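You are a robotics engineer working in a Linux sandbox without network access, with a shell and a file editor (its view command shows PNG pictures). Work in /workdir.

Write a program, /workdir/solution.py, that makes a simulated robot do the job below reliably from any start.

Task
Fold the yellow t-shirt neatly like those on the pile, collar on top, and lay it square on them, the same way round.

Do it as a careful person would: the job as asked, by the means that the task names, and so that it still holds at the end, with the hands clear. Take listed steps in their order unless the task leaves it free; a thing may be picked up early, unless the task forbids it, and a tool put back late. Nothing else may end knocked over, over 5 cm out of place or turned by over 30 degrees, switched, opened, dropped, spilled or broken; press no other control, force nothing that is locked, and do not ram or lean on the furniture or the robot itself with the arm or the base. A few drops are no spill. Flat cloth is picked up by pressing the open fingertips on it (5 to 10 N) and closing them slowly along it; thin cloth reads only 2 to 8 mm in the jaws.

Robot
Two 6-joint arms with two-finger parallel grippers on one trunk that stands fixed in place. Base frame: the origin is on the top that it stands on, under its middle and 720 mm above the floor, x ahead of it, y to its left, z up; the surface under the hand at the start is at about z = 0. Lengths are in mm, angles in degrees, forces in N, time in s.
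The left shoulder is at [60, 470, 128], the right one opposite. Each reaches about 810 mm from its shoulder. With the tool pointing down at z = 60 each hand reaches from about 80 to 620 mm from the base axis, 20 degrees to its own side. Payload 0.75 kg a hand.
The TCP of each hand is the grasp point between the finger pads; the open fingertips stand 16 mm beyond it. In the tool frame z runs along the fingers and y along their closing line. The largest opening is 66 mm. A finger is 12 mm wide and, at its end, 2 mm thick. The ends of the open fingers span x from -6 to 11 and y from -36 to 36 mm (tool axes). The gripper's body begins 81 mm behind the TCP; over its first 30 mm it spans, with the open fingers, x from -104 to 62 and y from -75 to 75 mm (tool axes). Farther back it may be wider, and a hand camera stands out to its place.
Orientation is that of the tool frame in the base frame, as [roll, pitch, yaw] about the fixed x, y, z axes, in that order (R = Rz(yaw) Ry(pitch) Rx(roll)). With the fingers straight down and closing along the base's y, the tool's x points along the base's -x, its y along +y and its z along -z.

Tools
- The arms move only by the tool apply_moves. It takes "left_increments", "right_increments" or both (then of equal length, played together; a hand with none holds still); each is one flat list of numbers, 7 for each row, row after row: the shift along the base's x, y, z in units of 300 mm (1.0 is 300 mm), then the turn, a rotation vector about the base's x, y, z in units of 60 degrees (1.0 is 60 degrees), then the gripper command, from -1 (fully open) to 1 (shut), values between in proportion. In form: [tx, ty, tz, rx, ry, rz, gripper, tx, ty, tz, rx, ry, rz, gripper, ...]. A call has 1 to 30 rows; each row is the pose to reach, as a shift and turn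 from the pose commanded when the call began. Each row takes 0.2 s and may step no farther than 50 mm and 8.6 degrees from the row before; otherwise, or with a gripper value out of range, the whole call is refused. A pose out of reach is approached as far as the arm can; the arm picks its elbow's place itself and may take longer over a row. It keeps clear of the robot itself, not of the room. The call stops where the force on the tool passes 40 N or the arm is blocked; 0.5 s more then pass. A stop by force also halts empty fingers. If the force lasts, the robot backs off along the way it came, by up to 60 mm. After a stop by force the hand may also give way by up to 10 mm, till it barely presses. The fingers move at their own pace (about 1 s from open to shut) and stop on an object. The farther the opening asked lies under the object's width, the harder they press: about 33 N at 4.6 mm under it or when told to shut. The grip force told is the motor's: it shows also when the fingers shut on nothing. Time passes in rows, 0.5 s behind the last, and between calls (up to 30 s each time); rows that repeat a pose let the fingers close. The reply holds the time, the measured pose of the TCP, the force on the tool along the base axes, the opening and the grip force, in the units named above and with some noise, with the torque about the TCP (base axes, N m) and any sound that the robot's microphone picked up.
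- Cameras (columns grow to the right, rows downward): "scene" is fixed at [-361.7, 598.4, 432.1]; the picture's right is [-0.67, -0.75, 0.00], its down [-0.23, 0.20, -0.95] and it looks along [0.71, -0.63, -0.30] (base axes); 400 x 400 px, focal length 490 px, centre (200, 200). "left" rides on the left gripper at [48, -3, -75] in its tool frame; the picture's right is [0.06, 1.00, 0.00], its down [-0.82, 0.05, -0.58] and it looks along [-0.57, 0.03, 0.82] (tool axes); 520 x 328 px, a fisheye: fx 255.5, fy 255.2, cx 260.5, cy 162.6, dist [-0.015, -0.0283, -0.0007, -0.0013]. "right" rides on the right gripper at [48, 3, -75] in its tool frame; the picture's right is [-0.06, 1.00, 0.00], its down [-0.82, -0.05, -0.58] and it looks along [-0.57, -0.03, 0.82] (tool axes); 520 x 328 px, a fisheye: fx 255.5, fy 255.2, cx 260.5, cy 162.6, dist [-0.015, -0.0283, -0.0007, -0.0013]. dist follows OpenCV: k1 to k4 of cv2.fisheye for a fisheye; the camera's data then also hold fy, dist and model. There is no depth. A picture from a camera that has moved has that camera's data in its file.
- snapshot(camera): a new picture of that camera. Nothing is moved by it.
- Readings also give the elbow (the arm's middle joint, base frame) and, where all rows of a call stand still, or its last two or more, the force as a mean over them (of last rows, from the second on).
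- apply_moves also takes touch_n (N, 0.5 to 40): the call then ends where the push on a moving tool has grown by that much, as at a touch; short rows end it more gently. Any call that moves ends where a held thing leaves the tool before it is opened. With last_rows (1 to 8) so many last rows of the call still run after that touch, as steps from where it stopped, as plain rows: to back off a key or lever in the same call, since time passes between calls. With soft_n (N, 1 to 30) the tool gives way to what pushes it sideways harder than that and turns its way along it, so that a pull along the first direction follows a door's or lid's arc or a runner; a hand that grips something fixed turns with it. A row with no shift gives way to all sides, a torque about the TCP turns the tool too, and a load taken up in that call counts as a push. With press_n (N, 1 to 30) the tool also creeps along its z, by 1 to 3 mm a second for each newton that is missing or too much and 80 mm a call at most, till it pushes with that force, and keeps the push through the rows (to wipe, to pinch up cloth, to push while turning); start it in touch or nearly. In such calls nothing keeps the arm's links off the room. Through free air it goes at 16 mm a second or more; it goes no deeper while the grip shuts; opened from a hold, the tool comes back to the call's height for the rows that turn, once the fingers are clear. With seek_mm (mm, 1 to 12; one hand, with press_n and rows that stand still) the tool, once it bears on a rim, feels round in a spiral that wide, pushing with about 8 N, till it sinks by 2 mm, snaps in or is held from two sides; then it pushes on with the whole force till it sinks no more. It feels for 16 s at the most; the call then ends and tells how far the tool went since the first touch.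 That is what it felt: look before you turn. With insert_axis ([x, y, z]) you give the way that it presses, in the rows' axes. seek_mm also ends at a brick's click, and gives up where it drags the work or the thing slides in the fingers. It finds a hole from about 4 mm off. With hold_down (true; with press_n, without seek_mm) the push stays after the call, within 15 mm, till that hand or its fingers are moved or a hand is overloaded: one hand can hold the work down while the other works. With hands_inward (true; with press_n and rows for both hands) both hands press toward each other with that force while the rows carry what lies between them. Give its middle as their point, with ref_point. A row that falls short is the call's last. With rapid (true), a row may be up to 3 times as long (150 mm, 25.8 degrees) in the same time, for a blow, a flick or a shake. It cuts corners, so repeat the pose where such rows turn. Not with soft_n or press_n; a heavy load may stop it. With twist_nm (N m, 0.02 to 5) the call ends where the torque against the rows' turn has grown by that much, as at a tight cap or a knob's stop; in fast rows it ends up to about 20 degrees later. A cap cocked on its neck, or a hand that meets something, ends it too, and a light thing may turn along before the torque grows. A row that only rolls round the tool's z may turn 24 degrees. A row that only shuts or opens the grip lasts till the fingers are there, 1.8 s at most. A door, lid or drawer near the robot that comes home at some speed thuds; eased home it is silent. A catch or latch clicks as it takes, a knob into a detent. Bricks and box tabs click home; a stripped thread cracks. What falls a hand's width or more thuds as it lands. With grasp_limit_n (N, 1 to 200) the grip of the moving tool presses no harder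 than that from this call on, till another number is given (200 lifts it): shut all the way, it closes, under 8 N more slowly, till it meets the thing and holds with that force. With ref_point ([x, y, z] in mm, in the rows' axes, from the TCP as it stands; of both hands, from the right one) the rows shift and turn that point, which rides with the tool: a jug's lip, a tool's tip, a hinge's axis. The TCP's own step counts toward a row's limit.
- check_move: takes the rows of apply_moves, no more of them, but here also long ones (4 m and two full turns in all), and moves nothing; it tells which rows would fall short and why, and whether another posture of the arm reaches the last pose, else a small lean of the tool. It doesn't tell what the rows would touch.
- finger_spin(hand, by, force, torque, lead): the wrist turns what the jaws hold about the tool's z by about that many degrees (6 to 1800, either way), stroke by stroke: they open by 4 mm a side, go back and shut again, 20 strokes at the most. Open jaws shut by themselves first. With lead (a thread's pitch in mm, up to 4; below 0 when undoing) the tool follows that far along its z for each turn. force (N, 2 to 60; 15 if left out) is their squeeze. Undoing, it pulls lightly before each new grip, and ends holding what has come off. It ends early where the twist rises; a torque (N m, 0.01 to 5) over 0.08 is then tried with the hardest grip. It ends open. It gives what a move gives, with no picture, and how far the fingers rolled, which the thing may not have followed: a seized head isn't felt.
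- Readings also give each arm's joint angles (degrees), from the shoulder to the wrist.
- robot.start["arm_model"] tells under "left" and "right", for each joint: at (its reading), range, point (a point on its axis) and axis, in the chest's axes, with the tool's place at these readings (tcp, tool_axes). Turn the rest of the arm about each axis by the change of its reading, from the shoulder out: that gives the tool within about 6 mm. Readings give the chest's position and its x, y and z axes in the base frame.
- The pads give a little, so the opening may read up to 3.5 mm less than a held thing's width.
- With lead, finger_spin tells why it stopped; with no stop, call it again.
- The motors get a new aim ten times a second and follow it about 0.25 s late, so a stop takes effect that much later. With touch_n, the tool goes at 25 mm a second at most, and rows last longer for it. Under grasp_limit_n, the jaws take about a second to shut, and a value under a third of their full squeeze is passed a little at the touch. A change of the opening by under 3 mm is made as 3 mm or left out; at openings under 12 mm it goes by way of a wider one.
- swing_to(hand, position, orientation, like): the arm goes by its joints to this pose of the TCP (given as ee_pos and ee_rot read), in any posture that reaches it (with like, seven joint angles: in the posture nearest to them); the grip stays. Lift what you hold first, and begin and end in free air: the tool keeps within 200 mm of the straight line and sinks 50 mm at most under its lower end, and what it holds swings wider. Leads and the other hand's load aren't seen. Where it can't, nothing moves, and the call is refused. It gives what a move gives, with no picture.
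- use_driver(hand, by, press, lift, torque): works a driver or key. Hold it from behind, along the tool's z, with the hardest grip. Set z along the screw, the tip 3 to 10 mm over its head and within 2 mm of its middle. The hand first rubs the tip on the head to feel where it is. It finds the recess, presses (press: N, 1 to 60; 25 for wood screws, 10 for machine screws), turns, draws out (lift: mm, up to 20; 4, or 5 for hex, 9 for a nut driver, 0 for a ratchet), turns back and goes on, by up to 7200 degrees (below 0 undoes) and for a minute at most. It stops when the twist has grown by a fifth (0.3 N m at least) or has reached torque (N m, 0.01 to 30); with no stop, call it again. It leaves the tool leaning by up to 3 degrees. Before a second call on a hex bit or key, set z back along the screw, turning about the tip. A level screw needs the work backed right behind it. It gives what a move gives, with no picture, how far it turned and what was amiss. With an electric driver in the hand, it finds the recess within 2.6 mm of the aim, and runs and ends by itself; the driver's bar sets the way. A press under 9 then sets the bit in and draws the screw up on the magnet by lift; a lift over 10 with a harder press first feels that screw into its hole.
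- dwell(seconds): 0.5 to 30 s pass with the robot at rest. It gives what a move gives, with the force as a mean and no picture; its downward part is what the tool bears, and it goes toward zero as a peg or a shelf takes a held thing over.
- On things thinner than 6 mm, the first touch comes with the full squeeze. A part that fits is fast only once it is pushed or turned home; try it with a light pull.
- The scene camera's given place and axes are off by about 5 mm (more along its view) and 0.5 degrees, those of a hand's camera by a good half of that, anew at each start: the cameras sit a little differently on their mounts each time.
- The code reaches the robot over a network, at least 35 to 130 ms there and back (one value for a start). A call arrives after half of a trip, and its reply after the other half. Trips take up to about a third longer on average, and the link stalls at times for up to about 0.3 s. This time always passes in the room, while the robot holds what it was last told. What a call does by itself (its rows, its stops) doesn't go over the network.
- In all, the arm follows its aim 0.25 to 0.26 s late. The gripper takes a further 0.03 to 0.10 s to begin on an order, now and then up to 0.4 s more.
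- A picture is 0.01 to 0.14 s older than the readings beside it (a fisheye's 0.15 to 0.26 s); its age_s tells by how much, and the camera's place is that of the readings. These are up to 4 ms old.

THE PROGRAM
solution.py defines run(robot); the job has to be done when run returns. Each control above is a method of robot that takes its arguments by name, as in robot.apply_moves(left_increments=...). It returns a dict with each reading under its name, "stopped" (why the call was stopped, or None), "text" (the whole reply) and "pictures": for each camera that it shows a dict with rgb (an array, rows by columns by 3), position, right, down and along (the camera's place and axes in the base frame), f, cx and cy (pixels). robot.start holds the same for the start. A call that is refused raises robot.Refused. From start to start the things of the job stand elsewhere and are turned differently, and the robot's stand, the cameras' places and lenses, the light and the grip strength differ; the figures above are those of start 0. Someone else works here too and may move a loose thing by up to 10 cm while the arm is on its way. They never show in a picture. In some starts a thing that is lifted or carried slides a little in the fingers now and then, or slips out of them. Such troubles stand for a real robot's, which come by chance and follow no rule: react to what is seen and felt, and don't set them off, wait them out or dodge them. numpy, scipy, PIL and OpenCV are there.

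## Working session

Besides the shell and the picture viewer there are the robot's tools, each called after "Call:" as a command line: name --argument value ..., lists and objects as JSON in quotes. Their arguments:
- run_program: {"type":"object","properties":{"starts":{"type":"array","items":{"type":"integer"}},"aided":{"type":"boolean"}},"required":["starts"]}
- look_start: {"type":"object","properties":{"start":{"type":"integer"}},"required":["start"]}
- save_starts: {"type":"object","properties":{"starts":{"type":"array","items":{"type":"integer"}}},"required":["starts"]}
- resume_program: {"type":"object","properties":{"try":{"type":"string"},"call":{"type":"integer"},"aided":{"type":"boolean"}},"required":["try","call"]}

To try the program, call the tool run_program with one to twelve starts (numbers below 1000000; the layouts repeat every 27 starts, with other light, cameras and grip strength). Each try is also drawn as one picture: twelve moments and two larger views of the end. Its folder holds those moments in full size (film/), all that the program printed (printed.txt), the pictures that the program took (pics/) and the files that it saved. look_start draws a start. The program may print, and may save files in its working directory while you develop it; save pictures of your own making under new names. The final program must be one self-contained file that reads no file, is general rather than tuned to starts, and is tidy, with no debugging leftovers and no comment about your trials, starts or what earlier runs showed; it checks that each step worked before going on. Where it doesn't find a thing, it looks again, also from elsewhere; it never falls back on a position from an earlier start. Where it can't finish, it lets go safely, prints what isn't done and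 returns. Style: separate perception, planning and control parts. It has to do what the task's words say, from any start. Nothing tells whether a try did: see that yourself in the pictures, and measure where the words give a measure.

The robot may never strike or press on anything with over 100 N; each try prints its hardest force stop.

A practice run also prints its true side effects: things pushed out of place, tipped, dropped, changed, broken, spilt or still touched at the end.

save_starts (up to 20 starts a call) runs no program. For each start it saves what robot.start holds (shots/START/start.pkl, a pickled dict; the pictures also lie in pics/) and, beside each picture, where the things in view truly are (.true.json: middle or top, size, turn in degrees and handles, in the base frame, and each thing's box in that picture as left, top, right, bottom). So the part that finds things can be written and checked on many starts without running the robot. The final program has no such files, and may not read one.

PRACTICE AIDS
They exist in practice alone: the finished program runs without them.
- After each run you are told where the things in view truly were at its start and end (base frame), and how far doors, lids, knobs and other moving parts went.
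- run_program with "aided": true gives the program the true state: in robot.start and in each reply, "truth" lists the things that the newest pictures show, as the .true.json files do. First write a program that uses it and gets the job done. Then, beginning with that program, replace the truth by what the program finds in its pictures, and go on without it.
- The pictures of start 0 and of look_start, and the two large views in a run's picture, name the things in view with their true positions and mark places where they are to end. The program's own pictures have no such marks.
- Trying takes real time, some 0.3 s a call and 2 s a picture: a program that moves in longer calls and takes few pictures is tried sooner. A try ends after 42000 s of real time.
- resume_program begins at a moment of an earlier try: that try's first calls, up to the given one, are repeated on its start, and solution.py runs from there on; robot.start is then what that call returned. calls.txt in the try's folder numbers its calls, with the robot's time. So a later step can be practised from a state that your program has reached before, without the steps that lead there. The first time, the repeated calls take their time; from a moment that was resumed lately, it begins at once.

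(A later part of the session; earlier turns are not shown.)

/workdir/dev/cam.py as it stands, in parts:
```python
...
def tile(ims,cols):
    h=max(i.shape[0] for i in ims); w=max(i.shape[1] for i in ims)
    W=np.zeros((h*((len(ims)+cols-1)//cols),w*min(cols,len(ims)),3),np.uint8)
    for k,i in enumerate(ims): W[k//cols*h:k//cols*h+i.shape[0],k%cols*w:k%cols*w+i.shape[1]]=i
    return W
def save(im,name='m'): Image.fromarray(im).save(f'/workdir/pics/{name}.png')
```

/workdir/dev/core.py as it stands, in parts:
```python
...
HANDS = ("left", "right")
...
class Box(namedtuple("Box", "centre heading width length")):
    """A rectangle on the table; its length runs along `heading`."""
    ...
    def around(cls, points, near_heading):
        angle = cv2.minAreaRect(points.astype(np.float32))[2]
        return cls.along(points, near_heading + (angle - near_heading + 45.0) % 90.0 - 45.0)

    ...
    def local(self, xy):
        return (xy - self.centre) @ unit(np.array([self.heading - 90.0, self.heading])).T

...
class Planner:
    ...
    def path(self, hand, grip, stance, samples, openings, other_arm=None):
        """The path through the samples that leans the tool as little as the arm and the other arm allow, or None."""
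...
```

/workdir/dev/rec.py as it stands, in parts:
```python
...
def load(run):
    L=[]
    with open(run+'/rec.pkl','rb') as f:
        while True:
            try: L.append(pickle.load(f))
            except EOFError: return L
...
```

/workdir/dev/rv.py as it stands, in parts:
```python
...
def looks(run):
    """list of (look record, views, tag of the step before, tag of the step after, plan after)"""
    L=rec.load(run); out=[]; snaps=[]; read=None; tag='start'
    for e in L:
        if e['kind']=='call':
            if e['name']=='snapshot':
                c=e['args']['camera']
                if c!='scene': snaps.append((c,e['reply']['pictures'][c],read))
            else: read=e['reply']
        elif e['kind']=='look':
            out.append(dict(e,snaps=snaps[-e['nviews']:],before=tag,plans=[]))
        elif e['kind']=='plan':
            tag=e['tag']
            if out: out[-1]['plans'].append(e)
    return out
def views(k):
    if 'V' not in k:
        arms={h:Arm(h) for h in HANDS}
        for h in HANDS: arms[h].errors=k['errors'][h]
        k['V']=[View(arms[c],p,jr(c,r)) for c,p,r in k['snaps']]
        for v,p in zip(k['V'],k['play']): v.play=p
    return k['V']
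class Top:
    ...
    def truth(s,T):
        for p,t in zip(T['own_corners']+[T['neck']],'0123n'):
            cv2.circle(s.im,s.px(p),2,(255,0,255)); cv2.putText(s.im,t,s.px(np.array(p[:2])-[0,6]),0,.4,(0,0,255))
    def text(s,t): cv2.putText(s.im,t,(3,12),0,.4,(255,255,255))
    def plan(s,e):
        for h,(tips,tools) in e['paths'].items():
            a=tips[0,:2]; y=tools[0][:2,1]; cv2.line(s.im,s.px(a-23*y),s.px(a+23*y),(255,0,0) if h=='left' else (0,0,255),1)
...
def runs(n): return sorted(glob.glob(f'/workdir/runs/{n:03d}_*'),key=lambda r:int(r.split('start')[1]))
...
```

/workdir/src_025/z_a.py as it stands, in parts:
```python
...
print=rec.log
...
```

View /workdir/pics/a.png

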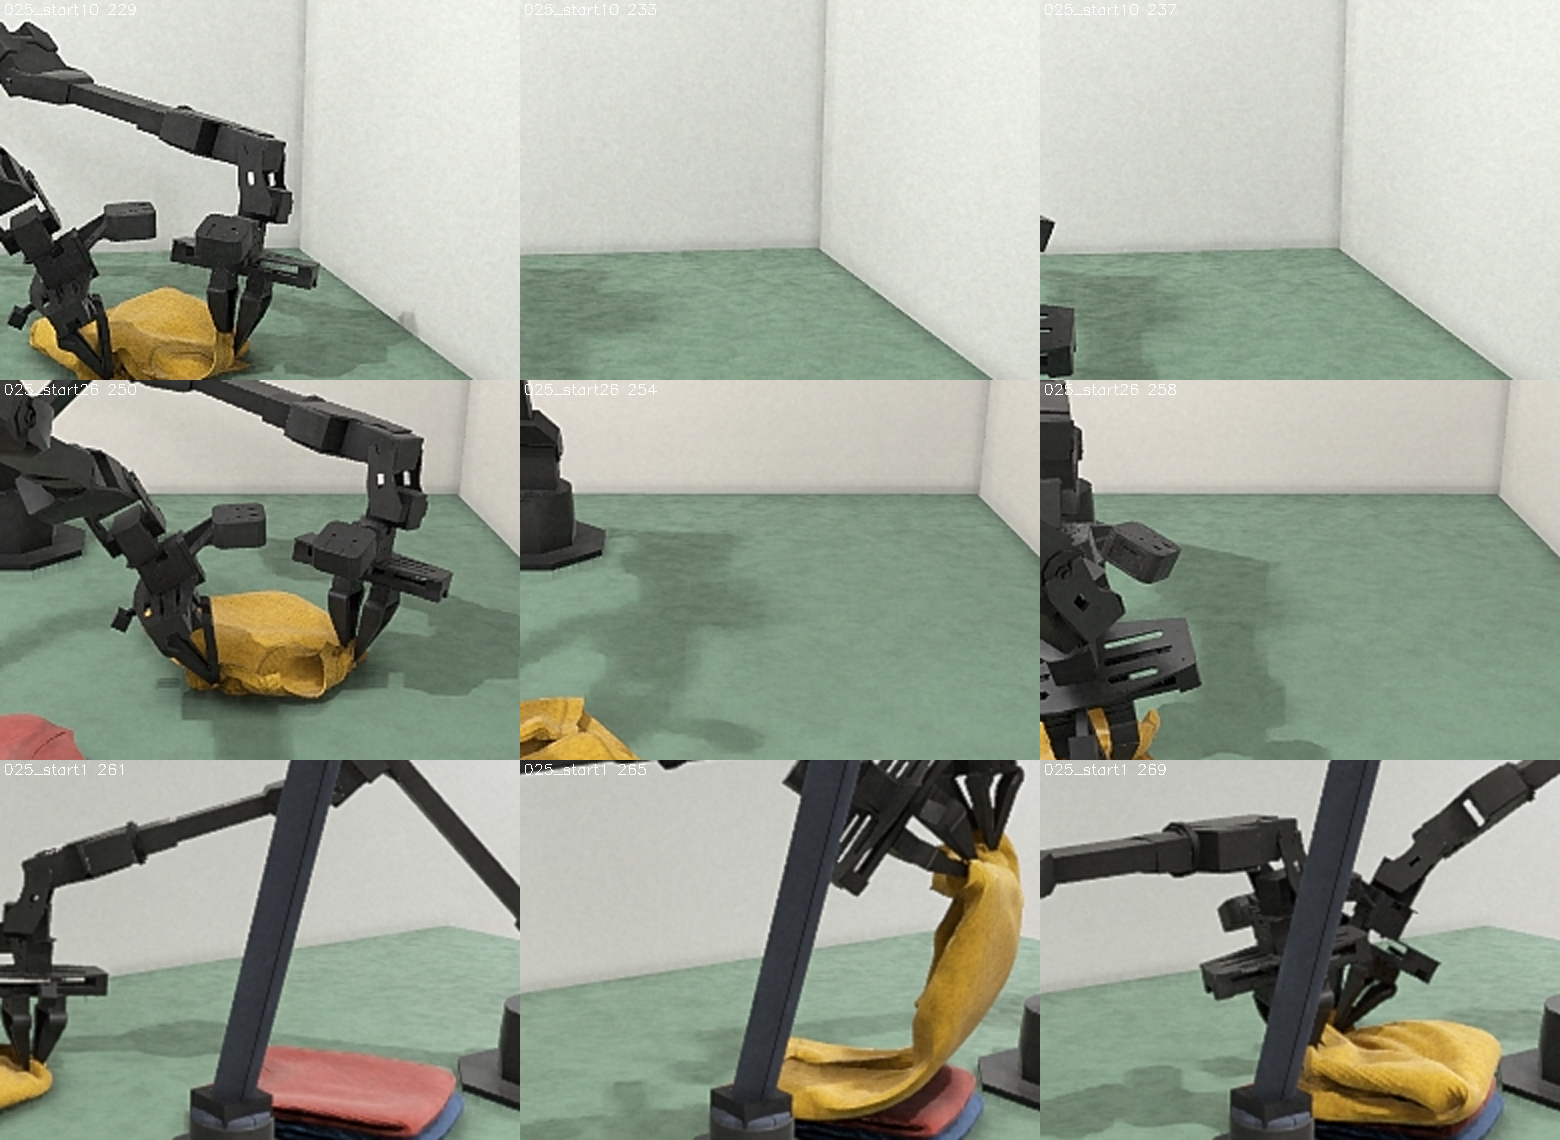

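```bash
cd /workdir; cat > /tmp/g2.py <<'E'
import sys; sys.path.insert(0,'/workdir/dev')
from rv import *
for r in runs(int(sys.argv[1])):
    L=rec.load(r); P=[]
    for e in L:
        if e['kind']=='call':
            t=[T for T in e['reply'].get('truth') or [] if T['name'][0]=='f']
            if len(t)==2: P.append(np.array([T['centre'][:2]+[T['yaw']] for T in sorted(t,key=lambda T:T['centre'][2])]))
    print(r[-10:],'pile moved',(P[-1]-P[0]).ravel(), 'top',P[0][1])
    for k in looks(r):
        if k['before'] in('fold_half','lay_on_pile') and k['truth']:
            c=np.array(k['truth']['corners'])[:,:2]; B=Box.around(k['points'],-62. if k['points'][:,0].mean()>280 else k['pile'][1])
            print('     ',k['before'],np.round(B[1:]),'corners',B.local(c).round().ravel(),'hem',B.local(np.array(k['truth']['own_corners'])[:2,:2]).round().ravel(),'neck',B.local(np.array(k['truth']['neck'])[:2]).round(),k['truth']['top_z'])
print(k['truth'])
E
python3 /tmp/g2.py 25 | cut -c1-330
```

```text
025_start0 pile moved [-2.  4. -2. -2.  2. -2.] top [ 153. -220.  -62.]
      fold_half [-59. 202. 224.] corners [ -73.   78.  -83.  -95.   97. -100.   97.   90.] hem [ 8. 60. 55. 63.] neck [  5. 116.] 52.0
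      lay_on_pile [ 36. 248. 213.] corners [ 119.   55. -134.   82. -109.  -89.   92. -109.] hem [-126.   80.   11.   72.] neck [53. 68.] 80.0
025_start1 pile moved [1. 1. 0. 1. 1. 0.] top [ 124. -203.  -59.]
      fold_half [-64. 203. 227.] corners [ -81.   93.  -88.  -97.   90. -104.   85.   99.] hem [-7. 65. 33. 60.] neck [  2. 121.] 47.0
      lay_on_pile [ 35. 215. 211.] corners [ 98.  86. -89.  86. -97. -94. 101. -92.] hem [-20.  77.  35.  72.] neck [ 31. 103.] 85.0
      lay_on_pile [ 27. 212. 221.] corners [  92.   74.  -49.  105.  -93. -102.  110.  -76.] hem [-32.  74. -99. -41.] neck [ 25. 107.] 102.0
025_start2 pile moved [0. 0. 0. 0. 0. 0.] top [ 171. -217. -104.]
      fold_half [-19. 220. 236.] corners [ -55.  112.  -87. -113.  112. -112.  114.   48.] hem [-30. 114. 113.  42.] neck [-40.  62.] 90.0
025_start3 pile moved [15. 19. -9. 16. 18. -9.] top [ 142. -238.  -72.]
      fold_half [ -2. 244. 260.] corners [ -83.  127. -103. -133.  102.  -77.  151.   73.] hem [-70. 112. 147.  67.] neck [-64.  86.] 88.0
025_start4 pile moved [0. 0. 0. 0. 0. 0.] top [ 136. -240.  -89.]
      fold_half [-71. 173. 210.] corners [ -76.   96.  -85.  -91.   89. -100.   78.   91.] hem [-9. 73.  8. 75.] neck [  6. 103.] 50.0
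      lay_on_pile [ 20. 235. 199.] corners [ 106.   49. -128.   58.  -94.  -94.   99.  -93.] hem [-63.  63. -56.  64.] neck [64. 56.] 90.0
025_start6 pile moved [0. 0. 0. 0. 0. 0.] top [ 144. -160.  -93.]
      fold_half [-67. 185. 217.] corners [-95. 101. -89. -91.  82. -95.  64. 105.] hem [-6. 69. 25. 60.] neck [-12. 110.] 39.0
      lay_on_pile [  4. 257. 227.] corners [  95.  114. -114.   61.  -88.  -85.  127.  -75.] hem [-56.  70.  13. 106.] neck [ 44. 109.] 90.0
25_start10 pile moved [0. 0. 0. 0. 0. 0.] top [  78. -207.  -73.]
      fold_half [-67. 208. 221.] corners [ -78.   82.  -72. -114.  101. -106.   95.   88.] hem [ 1. 52. 39. 53.] neck [ -1. 103.] 48.0
      lay_on_pile [ 25. 248. 213.] corners [  61.  108.  -99.  100. -113. -102.  108.  -95.] hem [-41.  80.  12.  86.] neck [ 2. 83.] 93.0
25_start15 pile moved [0. 0. 0. 0. 0. 0.] top [ 180. -246. -101.]
      fold_half [-61. 200. 232.] corners [ -68.  101.  -86. -113.   98. -101.   81.   94.] hem [-30.  17.  11.  56.] neck [  7. 112.] 43.0
      lay_on_pile [ 17. 297. 212.] corners [ 132.   68. -159.   31. -120.  -93.   96. -101.] hem [-112.   13.  -73.   56.] neck [96. 83.] 80.0
25_start23 pile moved [0. 0. 0. 0. 1. 0.] top [ 141. -254.  -85.]
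      fold_half [-71. 188. 217.] corners [ -79.   83.  -68. -107.   96. -109.   96.   79.] hem [15. 70. 35. 72.] neck [ -5. 102.] 40.0
      lay_on_pile [  8. 305. 220.] corners [  66.   68. -162.   54. -112. -114.   99.  -48.] hem [-118.   73.  -82.   78.] neck [-31.  74.] 90.0
25_start24 pile moved [0. 0. 0. 0. 0. 0.] top [ 129. -215. -103.]
      fold_half [-69. 183. 214.] corners [ -73.   93.  -67. -111.   97. -103.   93.   97.] hem [10. 53. 38. 64.] neck [  5. 100.] 42.0
      lay_on_pile [ 19. 271. 206.] corners [ 112.   49. -151.   51. -127.  -98.   74. -117.] hem [-84.  47. -65.  64.] neck [61. 62.] 85.0
25_start25 pile moved [ 0.  0.  0.  0.  0. -1.] top [  79. -225.  -87.]
      fold_half [ -3. 239. 208.] corners [ -92.   94.  -99. -112.  119.  -92.  128.   64.] hem [-73. 102. 135.  54.] neck [-42.  65.] 79.0
25_start26 pile moved [0. 0. 0. 0. 0. 0.] top [ 117. -207.  -61.]
      fold_half [-67. 194. 226.] corners [ -92.   91.  -96. -110.   87. -102.   87.   95.] hem [-10.  49.   7.  53.] neck [-10. 113.] 42.0
      lay_on_pile [ 32. 226. 212.] corners [ 101.   97.  -59.  103. -106.  -96.  107.  -95.] hem [ 2. 68. 42. 71.] neck [  6. 105.] 89.0
{'name': 'yellow t-shirt', 'centre': [111.0, -211.0, 56.0], 'corners': [[253.0, -235.0, 41.0], [174.0, -96.0, 45.0], [-20.0, -161.0, 45.0], [93.0, -341.0, 56.0]], 'top_z': 89.0, 'own_corners': [[177.0, -166.0, 48.0], [200.0, -198.0, 52.0], [179.0, -298.0, 41.0], [70.0, -202.0, 47.0]], 'lies_open': 0.29, 'neck': [210.0, -150.0, 4
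```

```bash
cd /workdir; cat > /tmp/g1.py <<'E'
import sys; sys.path.insert(0,'/workdir/dev')
from rv import *
ims=[]
for run in sys.argv[1:]:
    r=f'/workdir/runs/{run}'; L=rec.load(r)
    p=[e for e in L if e['kind']=='plan' and e['tag']=='lay_on_pile'][0]; print(run,[p['paths'][h][0][[0,p['rests'][1]]].round().ravel() for h in HANDS])
    last=None; row=[]; hand=[]
    for e in L:
        if e['kind']=='call' and e['n']>=p['n']:
            for T in e['reply'].get('truth') or []:
                if T['name'][0]=='y':
                    P=np.array(T['own_corners']+[T['neck']]).round()
                    if last is None or np.abs(P-last).max()>14: print('  ',e['n'],*[n+str(q).replace('.','') for n,q in zip('hhssn',P)],T.get('top_z'),e['reply'].get('left_grip_width'),e['reply'].get('right_grip_width')); last=P
            if e['name']=='snapshot':
                c=e['args']['camera']; im=np.array(e['reply']['pictures'][c]['rgb'])
                if c=='scene': row.append(im)
    ims+=[cv2.resize(row[2],(520,520),interpolation=cv2.INTER_CUBIC)]
save(tile(ims,3),'a')
E
python3 /tmp/g1.py 025_start{0,4,6,15,23,24} | cut -c1-200
```

```text
025_start0 [array([ 464.,   63.,    2.,   27., -223.,  240.]), array([ 362.,   -6.,    2.,   91., -328.,  240.])]
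   240 h[418  20   3] h[379  -6   6] s[390  64  26] s[389  80  27] n[450 -26   6] 52.0 None None
   254 h[ 192 -108   46] h[ 222 -153   45] s[ 113 -308  147] s[  67 -212  138] n[ 102 -254  211] 267.0 4.0 4.0
   256 h[ 177 -112   48] h[ 210 -157   45] s[ 110 -311  146] s[  62 -214  134] n[ 103 -254  211] 267.0 None None
   258 h[133 -45   5] h[ 210 -158   45] s[ 142 -254   59] s[  74 -192   47] n[ 233 -193   58] 93.0 4.0 3.7
025_start4 [array([ 469.,   43.,    2.,   34., -174.,  234.]), array([ 336.,    6.,    2.,   32., -299.,  234.])]
   239 h[406   3   4] h[391  -5   9] s[342  41  11] s[421  55  12] n[402 -31  15] 50.0 None None
   252 h[ 184 -109    4] h[ 190 -115   14] s[  82 -264  167] s[  76 -168  162] n[  75 -228  256] 281.0 2.8 4.2
   256 h[ 180 -107    4] h[ 188 -115   17] s[ 105 -270   52] s[ 109 -179   61] n[ 216 -229   46] 107.0 2.8 4.0
025_start6 [array([463.,  -6.,   2.,  31., -80., 238.]), array([ 348.,  -36.,    2.,   20., -216.,  238.])]
   251 h[423 -26  18] h[391 -29   6] s[414  -8  12] s[419   4   6] n[445 -61   2] 39.0 None None
   264 h[185 -51  21] h[213 -97  67] s[  68 -193  146] s[ 60 -72 121] n[  71 -144  228] 275.0 3.4 4.2
   268 h[187 -49  22] h[ 227 -113   45] s[ 124 -194   58] s[ 71 -66  45] n[ 229 -146   66] 99.0 3.4 4.0
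   272 h[187 -50  20] h[ 228 -116   45] s[ 120 -192   58] s[ 71 -66  45] n[ 234 -146   43] 90.0 46.0 45.8
025_start15 [array([ 453.,   65.,    2.,   76., -181.,  254.]), array([ 349.,   21.,    2.,   46., -294.,  254.])]
   240 h[417 102  14] h[400  48   3] s[320  58   6] s[371 124   6] n[431   1   2] 43.0 None None
   254 h[ 151 -106   18] h[ 195 -123   16] s[ 101 -268  178] s[  58 -205  128] n[  76 -245  265] 288.0 3.4 4.3
   258 h[ 152 -105   17] h[ 205 -127   26] s[ 141 -303   42] s[ 123 -218   54] n[ 248 -280   67] 86.0 3.4 4.3
   262 h[ 152 -105   17] h[ 205 -129   24] s[ 141 -303   42] s[ 122 -217   52] n[ 281 -283   45] 80.0 45.6 45.6
025_start23 [array([ 495.,   37.,    2.,   27., -198.,  234.]), array([ 343.,  -12.,    2.,   42., -339.,  234.])]
   240 h[407 -15   3] h[389 -23   9] s[345  32  18] s[471 120   1] n[436 -38  15] 40.0 None None
   246 h[409  -6   4] h[393 -16  11] s[347  36  17] s[472 119   1] n[441   3  15] 52.0 5.4 6.5
   254 h[ 199 -154   44] h[ 205 -174   54] s[  87 -356  141] s[  68 -201  135] n[  52 -245  239] 267.0 4.9 4.5
   258 h[ 197 -151   43] h[ 204 -175   55] s[ 118 -352   52] s[  92 -203   50] n[ 203 -226   63] 94.0 4.9 4.5
025_start24 [array([ 455.,   40.,    2.,   46., -138.,  247.]), array([ 345.,    1.,    2.,   25., -256.,  247.])]
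   238 h[391  25  12] h[369   5   7] s[366  56  12] s[359  32  30] n[412 -17   2] 42.0 None None
   252 h[163 -91  16] h[ 183 -106   15] s[  54 -215  168] s[  49 -145  108] n[  68 -196  229] 283.0 3.4 3.4
   256 h[163 -90  16] h[ 185 -103   25] s[ 112 -251   55] s[  60 -162   52] n[ 224 -223   45] 93.0 3.4 3.4
```

View /workdir/pics/a.png

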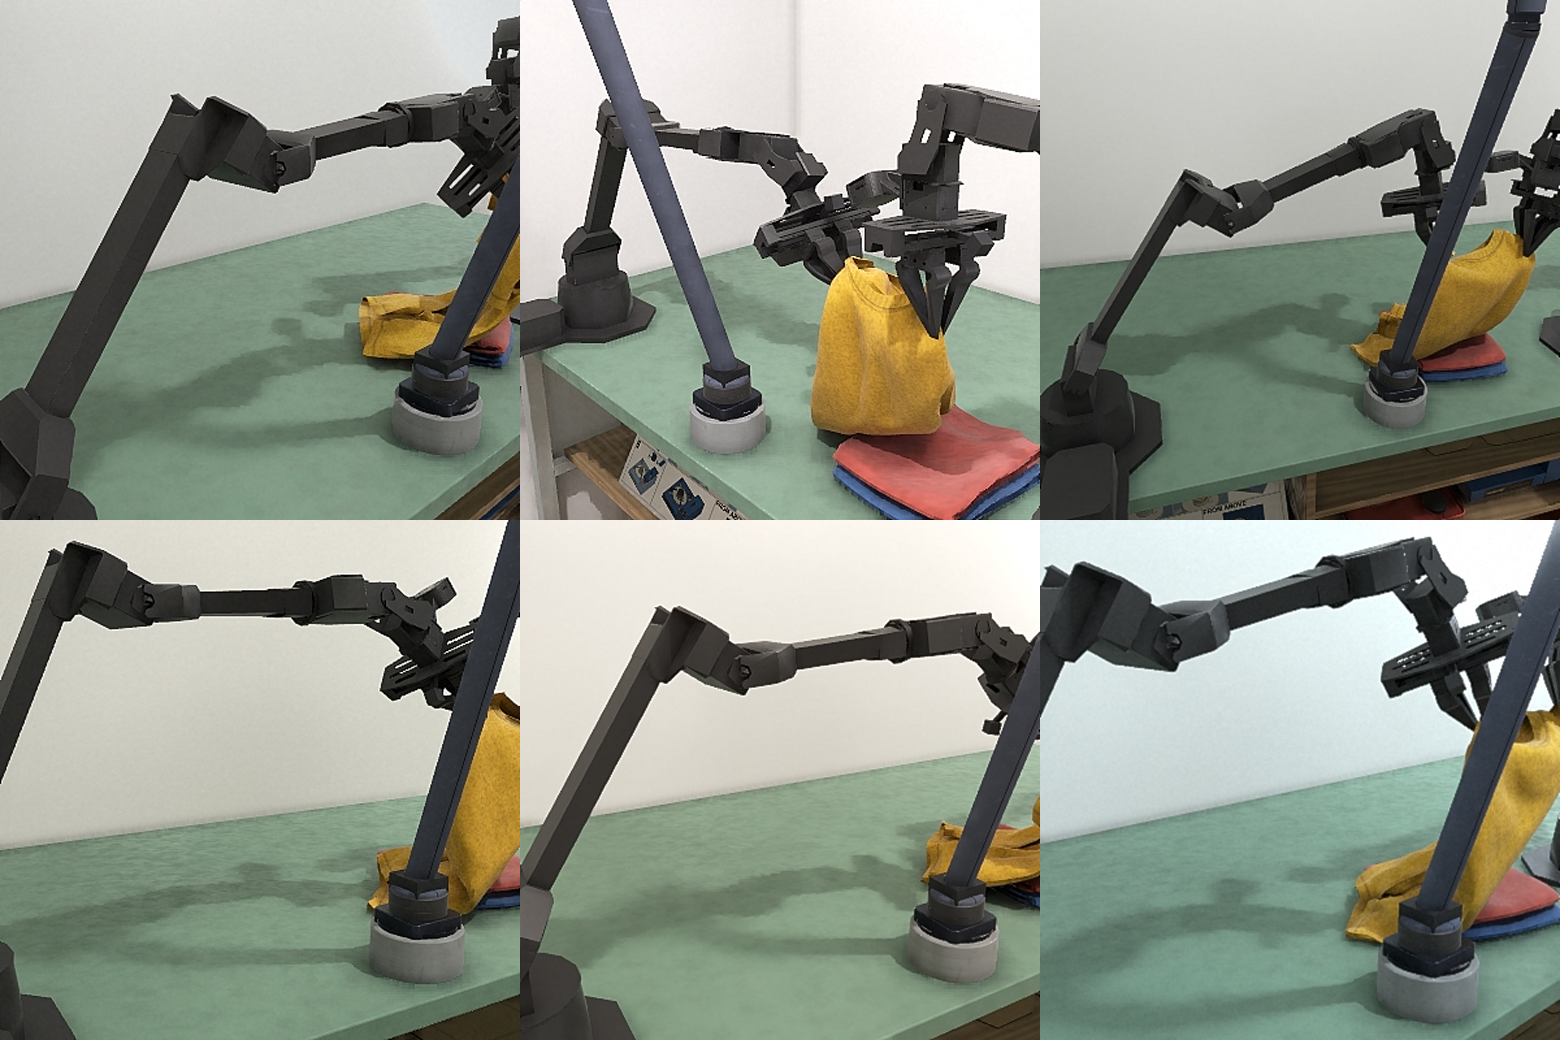

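```bash
cd /workdir; cat /tmp/z1.py; cat > /tmp/g3.py <<'E'
import sys; sys.path.insert(0,'/workdir/dev')
from rv import *
ims=[]
for r in runs(int(sys.argv[1])):
    K=looks(r); tags=[k['before'] for k in K]; print(r[-8:],tags[-4:])
    if 'lay_on_pile' not in tags: continue
    i=tags.index('lay_on_pile')
    for k in K[i-1:i+1]:
        c=k['points'].mean(0); t=Top(views(k),k['height'],x=(c[0]-160,c[0]+160),y=(c[1]-160,c[1]+160),res=1.,power=3); t.im=t.im[:320,:320].copy(); t.truth(k['truth']); t.text(r[-8:]+str(np.round(Box.around(k['points'],0.)[2:])))
        for e in k['plans']: t.plan(e)
        ims.append(t.im)
save(tile(ims,4),'a')
E
python3 /tmp/g3.py 20
```

```text
import sys; sys.path.insert(0,'/workdir/dev')
from rv import *
n=int(sys.argv[1])
S=[int(r.split('start')[1]) for r in runs(n)]
def zoom1(items,cols,name,half,res):
    ims=[]
    for s,tag,which in items:
        K=[k for k in looks(f'/workdir/runs/{n:03d}_start{s}') if k['before']==tag]
        if not K: continue
        k=K[which]; c=k['points'].mean(0)
        t=Top(views(k),k['height'],x=(c[0]-half,c[0]+half),y=(c[1]-half,c[1]+half),res=res,power=3)
        t.im=t.im[:int(2*half/res),:int(2*half/res)].copy()
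        if k['truth']: t.truth(k['truth'])
        for e in k['plans']: t.plan(e)
        t.text(f'{s} {tag}'); ims.append(t.im)
    save(tile(ims,cols),name)
zoom1([(s,'fold_half',0) for s in S],4,'a',160,.9)
zoom1([(s,'fold_side',-1) for s in S],4,'b',240,1.35)
zoom1([(s,'lay_on_pile',-1) for s in S],4,'c',180,1.0)
0_start0 ['fold_side', 'fold_side', 'fold_half', 'lay_on_pile']
0_start1 ['fold_half', 'fold_half', 'fold_half', 'fold_half']
0_start2 ['fold_side', 'fold_side', 'fold_half', 'lay_on_pile']
0_start3 ['fold_half', 'fold_half', 'fold_half', 'fold_half']
0_start4 ['fold_side', 'fold_side', 'fold_half', 'lay_on_pile']
0_start5 ['drag', 'drag', 'drag', 'drag']
0_start6 ['fold_side', 'fold_side', 'fold_half', 'lay_on_pile']
_start10 ['fold_side', 'fold_side', 'fold_half', 'lay_on_pile']
_start15 ['fold_side', 'fold_half', 'fold_half', 'lay_on_pile']
_start17 ['fold_side', 'fold_side', 'fold_half', 'lay_on_pile']
_start21 ['fold_side', 'fold_side', 'fold_half', 'lay_on_pile']
_start22 ['lay_on_pile', 'lay_on_pile', 'lay_on_pile', 'lay_on_pile']
```

View /workdir/pics/a.png

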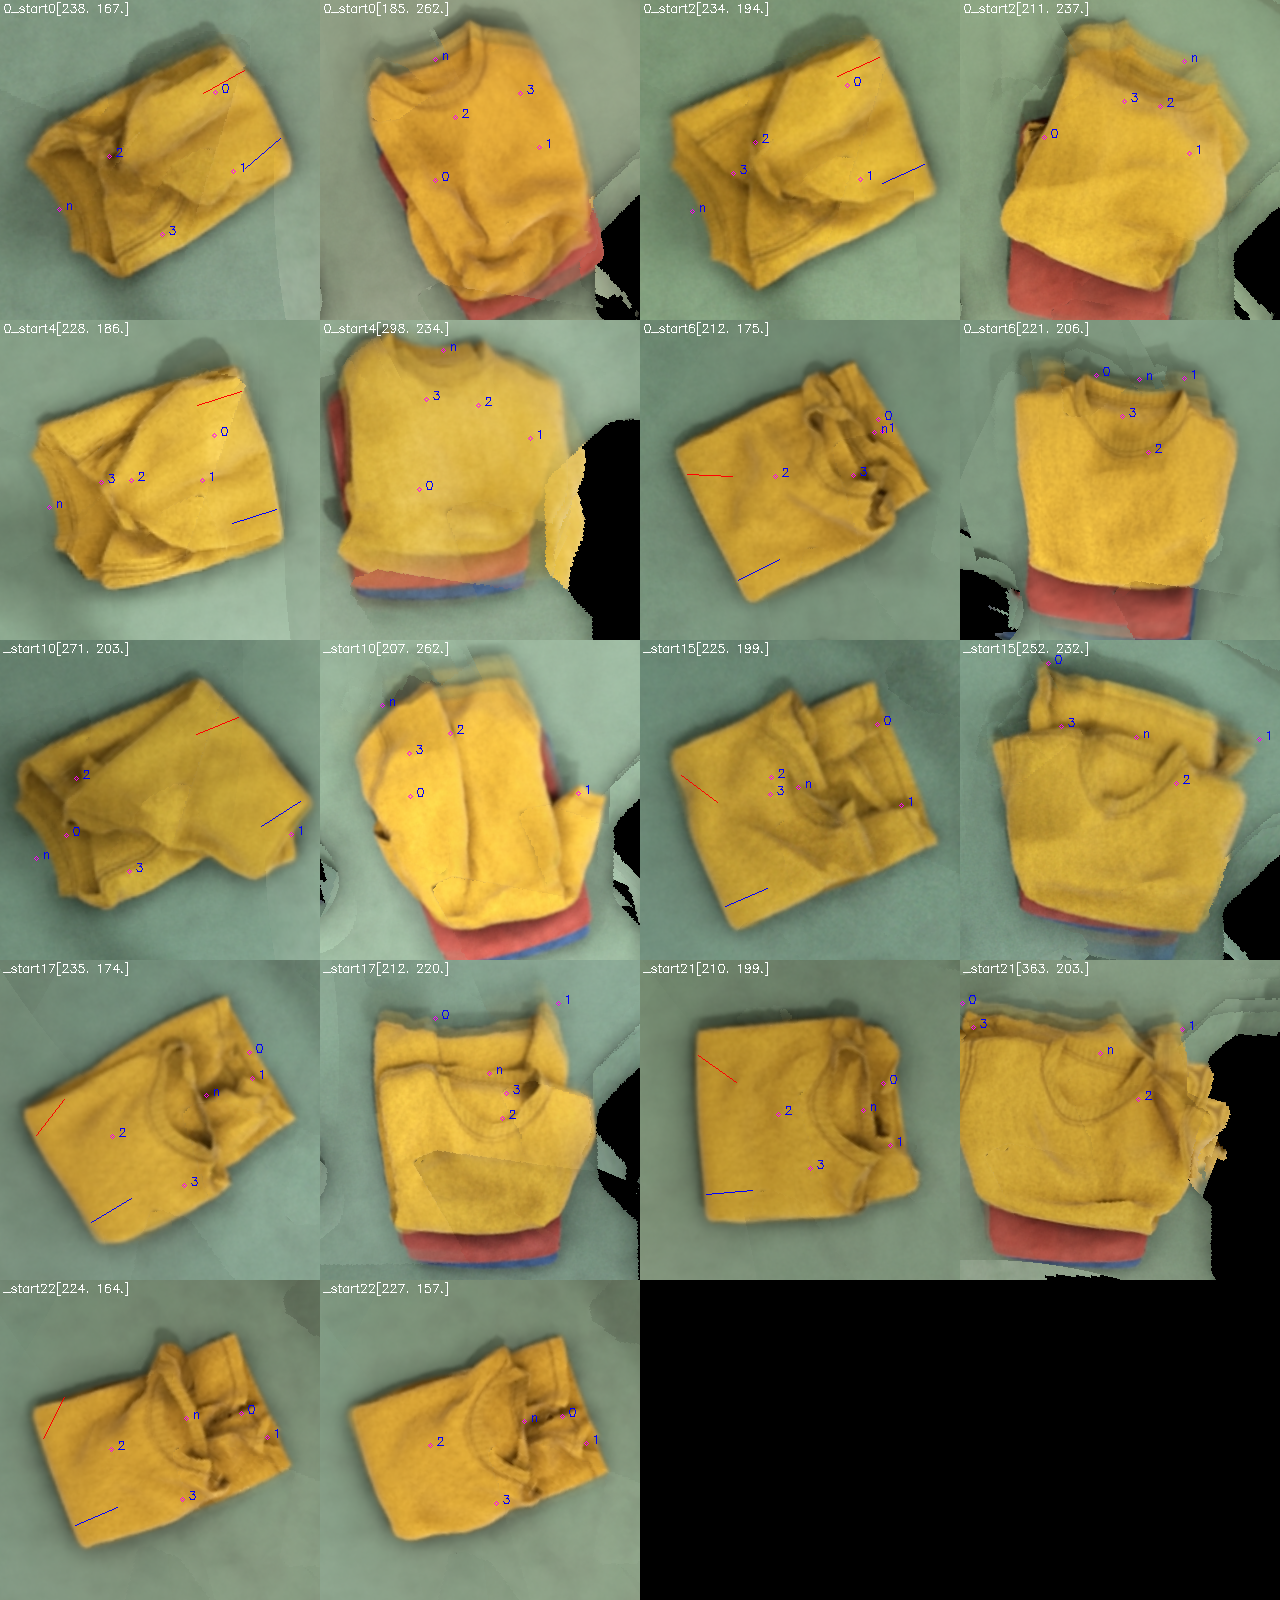

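```bash
cd /workdir; for r in runs/020_start6 runs/021* runs/022* runs/023* runs/024_start7; do echo $r; stat -c '%w | %y %n' $r/solution.py $r/log.txt $r/film.png 2>/dev/null | cut -c12-19,36-37,50-58,74-; grep -h "resumed\|STEP" $r/log.txt | cut -c1-80; done; cat dev/feas.py; cat dev/lg.sh; cat /tmp/lay.py
```

```text
runs/020_start6
06:32:10 |06:32:10. runs/020_start6/solution.py
06:34:17 |07:42:41. runs/020_start6/log.txt
07:43:15 |00:00:00. runs/020_start6/film.png
STEP drag call 54 real 222
STEP lay_by_ends call 87 real 912
STEP lay_by_hem call 121 real 1487
STEP fold_side call 154 real 2058
STEP fold_side call 184 real 2517
STEP fold_half call 215 real 2847
STEP lay_on_pile call 248 real 3624
runs/021_start10
08:10:13 |08:10:13. runs/021_start10/solution.py
08:37:51 |08:54:36. runs/021_start10/log.txt
08:55:02 |00:00:00. runs/021_start10/film.png
resumed /workdir/runs/020_start10 180
STEP fold_half call 11 real 52
STEP lay_on_pile call 46 real 439
runs/022_start22
08:55:59 |08:55:59. runs/022_start22/solution.py
09:28:34 |09:54:54. runs/022_start22/log.txt
09:56:19 |00:00:00. runs/022_start22/film.png
resumed /workdir/runs/020_start22 202
STEP fold_half call 11 real 64
STEP lay_on_pile call 46 real 478
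runs/023_start0
10:16:57 |10:16:57. runs/023_start0/solution.py
10:23:09 |00:00:00. runs/023_start0/film.png
runs/024_start7
10:33:06 |10:33:06. runs/024_start7/solution.py
10:35:05 |11:36:48. runs/024_start7/log.txt
11:37:18 |00:00:00. runs/024_start7/film.png
STEP drag call 54 real 199
STEP lay_by_ends call 87 real 856
STEP lay_by_hem call 109 real 1374
STEP fold_side call 143 real 1903
STEP fold_side call 173 real 2283
STEP fold_half call 203 real 2646
STEP lay_on_pile call 238 real 3298
import sys,pickle,time; sys.path.insert(0,'/workdir/dev')
from core import *
LAY=pickle.load(open('/workdir/dev/layouts.pkl','rb'))
class O(Outline):
    def __init__(s,mask): s.mask=mask; s.field=CELL*signed_distance(mask); s.points=resample(border(mask),4.); s.centre=GRID[mask].mean(0)
def show(plan):
    d=''
    for h,p in plan.paths.items():
        ln=np.degrees(np.arccos(np.clip(-p.tools[:,2,2],-1,1))); sk=wrap(2*(heading(p.tools[0][:,1])-plan.grips[h].closing))/2
        d+=f' {h[0]} sk{sk:3.0f} lean {ln[0]:2.0f}/{ln[plan.rests[1]]:2.0f}/{ln[plan.rests[-2]]:2.0f}'
    return d
def make(i):
    class R: start=pickle.load(open('/workdir/shots/0/start.pkl','rb'))
    job=Job(R); p,job.room.pile_top,job.room.walls,err,_=LAY[i]; job.room.pile=Box(*p)
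    for h in HANDS: job.hands.arms[h].errors=err[h]
    job.placement=choose_placement(job.room,180.); job.out=[]
    def carry(plan,o): job.out.append(show(plan)); job.plan=plan
    job.hands.carry=carry; return job
def tryit(job,f,*a):
    t=time.time()
    try: f(*a)
    except Unreachable: job.out.append(' UNREACHABLE'.ljust(45))
    job.out[-1]+=f' {time.time()-t:2.0f}s'
FOLDS=[(-2.,87.),(182.,87.)]
def chain(i,half=None,stack=None,shift=(0,-5)):
    job=make(i); f=job.placement.frame
    if half: job.HALF=half
    if stack: job.STACK=stack
    o=O(Shape(f.place(shift),f.heading,FOLDS).distance(GRID,SHIRT)<0); tryit(job,job.fold_half,o,o.long_box(f.heading))
    drawn=job.HALF[3]-SAG; g=Shape(f.place(np.add(shift,[0,drawn-8])),f.heading,FOLDS+[(90.,-6.)])
    o=O(g.distance(GRID,SHIRT)<0); tryit(job,job.lay_on_pile,o,Box.around(o.points,f.heading-180))
    return f'{i:2d}'+' |'.join(job.out)
if __name__=='__main__':
    from multiprocessing import Pool
    L=eval(sys.argv[1]); a=eval(sys.argv[2]) if len(sys.argv)>2 else ()
    with Pool(2) as P:
        for s in P.starmap(chain,[(i,*a) for i in L]): print(s)
#!/bin/bash
# concise log: lg.sh RUN
for d in $(ls -d /workdir/runs/$1_start* | sort -t t -k3 -n); do echo -n "== ${d##*start}: "; grep -v "^  \[\|^  shift\|^ fold\|^pile" $d/log.txt | cut -c1-110 | awk '/^STEP/{printf "%s(%s) ", $2,$4; next} {gsub(/ +/," "); printf "|%s| ", $0}'; echo; done
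import sys,pickle; sys.path.insert(0,'/workdir/dev')
from rv import *
out={}
for r in sorted(glob.glob('/workdir/runs/0[12]*_start*'),reverse=True):
    s=int(r.split('start')[1])%27
    if s in out or not os.path.exists(r+'/rec.pkl') if 'os' in dir() else s in out: continue
    try: k=next(e for e in rec.load(r) if e['kind']=='look' and 'walls' in e)
    except Exception: continue
    out[s]=(k['pile'],k['top'],k['walls'],k['errors'],r[-12:])
pickle.dump(out,open('/workdir/dev/layouts.pkl','wb'))
for s in sorted(out):
    p,t,w,_,r=out[s]; room=Room(); room.walls=w; room.pile=Box(*p); room.pile_top=t; f=choose_placement(room,p[2]).frame
    print(s,r,np.round(p[0]),round(p[1]),t,'wall',round(w[1][45]),'place',f.centre,f.heading)
print([s for s in range(27) if s not in out])grep: runs/023_start0/log.txt: No such file or directory
```

```bash
cd /workdir; grep -n "def lay_on_pile" -A22 src_020/f_job.py; grep -n "def stacking" -A28 src_020/d_planning.py; cat > /tmp/g4.py <<'E'
import sys; sys.path.insert(0,'/workdir/dev')
from rv import *
for r in sys.argv[1:]:
    L=rec.load('/workdir/runs/'+r); P0=None; print(r); last=None
    for e in L:
        if e['kind']=='call':
            t=[T for T in e['reply'].get('truth') or [] if T['name'][0]=='f']; y=[T for T in e['reply'].get('truth') or [] if T['name'][0]=='y']
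            if len(t)==2:
                P=np.array([T['centre'][:2]+[T['yaw']] for T in sorted(t,key=lambda T:T['centre'][2])])
                if P0 is None: P0=P; B=Box(P[1,:2],P[1,2]+90,0,0)
                if e['tag']=='lay_on_pile' and e['name']=='apply_moves' and y and max(e['args'].get('right_increments',[-1])[-1:])>-.99:
                    R=e['reply']; print('  ',e['n'],'pile',B.local(P[:,:2]).round().ravel(),'hands',*[np.r_[B.local(np.array(R[h+'_ee_pos'][:2])),R[h+'_ee_pos'][2]].round() for h in HANDS],'neck',np.r_[B.local(np.array(y[0]['neck'][:2])),y[0]['neck'][2]].round())
E
python3 /tmp/g4.py 020_start{6,17,15,4} $(ls runs | grep ^019 | head -4) 021_start10 | cut -c1-200
```

```text
140:    def lay_on_pile(self, outline, packet):
141-        """Hang the folded shirt from its folded edge, and lay it on the pile from the collar's end on."""
142-        pile, hand_side = self.room.pile, np.sign(packet.local(packet.centre + [0.0, 1.0])[0])
143-        grips = {}
144-        for hand in HANDS:
145-            side = hand_side * SIDE[hand]
146-            corner = packet.local(outline.outermost(packet.heading - 135.0 * side).point) - [14.0 * side, 0.0]
147-            grips[hand] = outline.edge_grip(Corner(packet.place(corner), packet.heading), packet.heading,
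148-                                            packet.heading, 4.0)
149-        ends = {hand: pile.place([-hand_side * packet.local(grip.point)[0], 8.0 - pile.length / 2])
150-                for hand, grip in grips.items()}
151-        self.attempt(outline, ((grips, laying(self.room, grips, ends, pile.heading + 180.0, pile.length - 15.0,
152-                                              self.DRAG, lean=lean, thickness=8.0)) for lean in (0.0, 20.0, 35.0, 45.0)))
153-
154-    # The stages
155-
156-    def spread(self):
157-        """Take the next step toward a shirt that lies flat and face down in its place."""
158-        outline = self.look(3.0)
159-        held, self.held = self.held, []
160-        self.shape = self.placement.fitted(outline)
161-        frame = self.shape.frame
162-        if self.shape.misfit(outline) < SHIRT_FITS and abs(wrap(frame.heading - self.placement.frame.heading)) < 25.0:
020_start6
   252 pile [11. -1.  0.  0.] hands [-190.  289.   23.] [-157.  164.   28.] neck [-16. 326.  22.]
   253 pile [11. -1.  0.  0.] hands [-167.  293.   43.] [-149.  167.   28.] neck [-15. 317.  22.]
   257 pile [11. -1.  0.  0.] hands [-169.  288.   39.] [-148.  167.   28.] neck [-15. 317.  22.]
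   261 pile [11. -1.  0.  0.] hands [-64. 149. 273.] [ 47. 155. 283.] neck [  4. 191.  81.]
   265 pile [11. -1.  0.  0.] hands [-55.  62. 174.] [ 55.  65. 184.] neck [  2. 154.   3.]
   269 pile [ 16. -43.   2. -42.] hands [-42. -99.  63.] [  61. -108.   75.] neck [19. 89. 43.]
   273 pile [ 16. -43.   2. -42.] hands [ -46. -115.  123.] [  64. -106.  131.] neck [17. 91. 40.]
020_start17
   242 pile [13. -1.  0.  0.] hands [-279.  366.   26.] [-211.  275.   25.] neck [-115.  403.   26.]
   243 pile [13. -1.  0.  0.] hands [-269.  382.   26.] [-205.  280.   26.] neck [-118.  396.   25.]
   247 pile [13. -1.  0.  0.] hands [-268.  382.   26.] [-205.  280.   26.] neck [-118.  395.   25.]
   251 pile [13. -1.  0.  0.] hands [-78. 123. 267.] [ 44. 145. 278.] neck [  8. 162. 108.]
   255 pile [13. -1.  0.  0.] hands [-74.  47. 177.] [ 49.  62. 182.] neck [  2. 118.  50.]
   259 pile [  5. -27.  -3. -27.] hands [-61. -83.  67.] [ 51. -84.  68.] neck [-1. 54. 51.]
   263 pile [  5. -27.  -3. -27.] hands [-65. -93. 108.] [ 53. -83. 125.] neck [-1. 55. 48.]
020_start15
   272 pile [11. -1.  0.  0.] hands [-285.  261.   24.] [-205.  151.   23.] neck [-165.  281.   33.]
   273 pile [11. -1.  0.  0.] hands [-273.  252.   23.] [-197.  157.   23.] neck [-160.  281.   38.]
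   277 pile [11. -1.  0.  0.] hands [-273.  252.   23.] [-197.  157.   23.] neck [-161.  280.   37.]
   281 pile [11. -1.  0.  0.] hands [-71. 106. 264.] [ 64. 128. 283.] neck [ 22. 150.  99.]
   285 pile [11. -1.  0.  0.] hands [-68.  21. 156.] [ 67.  36. 180.] neck [ 32. 127.  31.]
   289 pile [ 11. -15.  -1. -15.] hands [ -72. -121.   59.] [  73. -113.   75.] neck [15. 63. 51.]
   293 pile [  2. -19. -14. -19.] hands [ -77. -123.  108.] [  82. -115.  131.] neck [-2. 61. 51.]
020_start4
   261 pile [ 9. -1.  0.  0.] hands [-344.  317.   26.] [-314.  185.   27.] neck [-539.  205.    2.]
   262 pile [ 9. -1.  0.  0.] hands [-358.  313.   27.] [-331.  183.   26.] neck [-541.  216.    2.]
   266 pile [ 9. -1.  0.  0.] hands [-358.  313.   27.] [-331.  183.   26.] neck [-541.  216.    2.]
   270 pile [ 9. -1.  0.  0.] hands [-80. 132. 256.] [ 55. 134. 277.] neck [ 32. 127.  32.]
   274 pile [ 9. -1.  0.  0.] hands [-78.  43. 145.] [ 59.  43. 172.] neck [ 42. 150.   2.]
   278 pile [  6. -31.   1. -33.] hands [-74. -81.  67.] [ 57. -94.  72.] neck [ 14. 107.  11.]
   282 pile [  6. -31.   1. -33.] hands [-78. -90. 106.] [ 61. -95. 132.] neck [ 17. 105.   3.]
019_start0
019_start1
019_start10
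019_start15
021_start10
   51 pile [4. 1. 0. 0.] hands [-110.  455.   20.] [-127.  274.   18.] neck [-111.  374.   17.]
   52 pile [4. 1. 0. 0.] hands [-125.  460.   18.] [-145.  273.   18.] neck [-114.  364.   22.]
   56 pile [4. 1. 0. 0.] hands [-125.  460.   18.] [-145.  273.   18.] neck [-114.  364.   22.]
   60 pile [4. 1. 0. 0.] hands [-89. -67. 217.] [  83. -135.  240.] neck [ 74. -86. 153.]
   64 pile [4. 1. 0. 0.] hands [-91.  -6. 124.] [ 82. -71. 156.] neck [ 62. -64.  84.]
   68 pile [4. 1. 0. 0.] hands [-95.  77.  60.] [83. 13. 71.] neck [ 54. -21.  44.]
   72 pile [4. 1. 0. 0.] hands [-98.  80. 106.] [ 85.  13. 130.] neck [ 58. -24.  48.]
```

```bash
cd /workdir; python3 /tmp/lay.py 2>&1 | cut -c1-120; sed -n 1,200p dev/dry.py | head -60
```

```text
0 s/025_start0 [ 153. -216.] 28 38.0 wall 722 place [376.  84.] 117.5
1 s/025_start1 [ 115. -201.] 31 41.0 wall 712 place [376.  84.] 117.5
2 s/025_start2 [ 170. -217.] -14 41.0 wall 718 place [384.  76.] 120.0
3 s/025_start3 [ 144. -235.] 18 38.0 wall 725 place [376.  84.] 117.5
4 s/025_start4 [ 138. -237.] 2 38.0 wall 722 place [376.  84.] 117.5
5 s/024_start5 [  53. -175.] -13 38.0 wall 622 place [360.  60.] 110.0
6 s/025_start6 [ 136. -158.] 0 38.0 wall 710 place [376.  84.] 117.5
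7 s/024_start7 [ 103. -239.] -3 38.0 wall 725 place [376.  84.] 117.5
8 s/024_start8 [ 148. -245.] 1 38.0 wall 718 place [376.  84.] 117.5
9 s/024_start9 [ 156. -218.] -9 38.0 wall 720 place [384.  84.] 117.5
10 /025_start10 [  81. -206.] 17 38.0 wall 682 place [376.  84.] 117.5
11 /024_start11 [ 122. -223.] 21 38.0 wall 722 place [376.  84.] 117.5
12 /024_start12 [ 157. -244.] -9 38.0 wall 722 place [384.  84.] 117.5
13 /024_start13 [ 117. -202.] -15 41.0 wall 728 place [376.  84.] 117.5
14 /024_start14 [  -7. -174.] -11 41.0 wall 570 place [296.   4.] 90.0
15 /025_start15 [ 176. -248.] -12 38.0 wall 718 place [384.  68.] 122.5
16 /024_start16 [ 160. -199.] 5 38.0 wall 718 place [376.  84.] 117.5
17 /020_start17 [  62. -221.] -3 38.0 wall 672 place [376.  84.] 117.5
18 /024_start18 [ 138. -214.] 8 38.0 wall 722 place [376.  84.] 117.5
19 /024_start19 [  80. -211.] 3 35.0 wall 715 place [376.  84.] 117.5
20 /024_start20 [ 106. -216.] -16 38.0 wall 715 place [376.  84.] 117.5
21 /020_start21 [  55. -250.] -7 38.0 wall 630 place [360.  60.] 110.0
22 /022_start22 [  73. -259.] -7 41.0 wall 672 place [376.  84.] 117.5
23 /025_start23 [ 140. -252.] 5 38.0 wall 728 place [376.  84.] 117.5
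24 /025_start24 [ 140. -213.] -12 41.0 wall 730 place [376.  84.] 117.5
25 /025_start25 [  86. -224.] 3 38.0 wall 725 place [376.  84.] 117.5
26 /025_start26 [ 114. -206.] 30 41.0 wall 718 place [376.  84.] 117.5
[]
from sim import *
from t1 import mosaic,px
import traceback,rec,os,builtins
rec.log=builtins.print; rec.dump=lambda x:None
os.makedirs('/workdir/locks',exist_ok=True)
exec(open('/workdir/src/z_a.py').read(),core.__dict__)
core.print=lambda *a:None if a[0] in('STEP','  shift') else builtins.print(*a)
def dry(i,noise=(8,8,2),pics=None):
    R=Sim(i); rng=np.random.default_rng(i); R.n=0; R.t0=time.time(); R.Y=None; R.tag=''
    job=core.Dev(R); carry=job.hands.carry; T=[time.time()]
    def c(plan,outline):
        cpu=time.time()-T[0]; t0,a0=R.t,R.awake; carry(plan,outline); n=R.tag; d=''
        for h,p in plan.paths.items():
            q=job.hands.arms[h].joints(*p); ln=np.degrees(np.arccos(np.clip(-p.tools[:,2,2],-1,1))); sk=wrap(2*(heading(p.tools[0][:,1])-plan.grips[h].closing))/2
            d+=f' {h[0]} {plan.grips[h].point.round()} skew {sk:.0f} lean {ln[0]:.0f}/{ln.max():.0f}/{ln[plan.rests[-2]]:.0f} top {p.tips[:,2].max():.0f}'
        print(i,n,f'cpu {cpu:.1f} sim {R.t-t0:.1f} awake {R.awake-a0:.1f}',d)
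        if pics is not None:
            im=mosaic(outline.views,3)
            for h,p in plan.paths.items():
                col=(255,0,0) if h=='left' else (0,0,255)
                cv2.polylines(im,[np.array([px(x[:2]) for x in p.tips])],False,col)
                for r in plan.rests[:-1]:
                    a=p.tips[r,:2]; y=p.tools[r][:2,1]; x=p.tools[r][:2,0]; cv2.line(im,px(a-23*y),px(a+23*y),(255,255,255),2); cv2.line(im,px(a),px(a+25*x),(0,0,0))
            pics.append(im[30:,60:-60])
        if n=='drag':
            a=plan.paths['left'].tips[-1,:2]; tw=heading(a-[260,-10])
            R.poly=[Box(a,tw,0,0).place(np.array([[0,14],[25,-20],[60,-200],[30,-440],[-50,-430],[-130,-330],[-70,-200],[-25,-20]])*[-1,1])]
        elif n=='lay_by_ends':
            a,b=[plan.paths[h].tips[-1,:2] for h in HANDS]
            R.set_shape(Shape((a+b)/2-[108,0]+rng.normal(size=2)*noise[:2],rng.normal()*noise[2],[(90,100)]))
        elif n=='lay_by_hem':
            p=job.placement; R.shape=Shape(p.frame.centre+rng.normal(size=2)*noise[:2],p.frame.heading+rng.normal()*noise[2]); R.set_shape(R.shape)
        elif n=='fold_side':
            R.shape=R.shape.folded_along([(-TAPER,86.),(180+TAPER,86.)][len(R.shape.folds)]); R.set_shape(R.shape)
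        elif n=='fold_half':
            f=R.shape.frame; R.set_shape(Shape(f.place([0,95]),f.heading,R.shape.folds+[(90.,-10.)]))
        elif n=='lay_on_pile':
            b=R.pile; R.poly=[b.place(np.array([[1,1],[1,-1],[-1,-1],[-1,1]])*[b.width/2,b.length/2])]; R.z=R.top+14; R.neck=b
        T[0]=time.time()
    job.hands.carry=c
    core.script(job,R)
    print(i,'total sim',round(R.t),'awake',round(R.awake))
    return R,job
if __name__=='__main__':
    pics=[]
    for i in sys.argv[1:]: dry(int(i),pics=pics)
    save(tile(pics[:9],3),'a')
```

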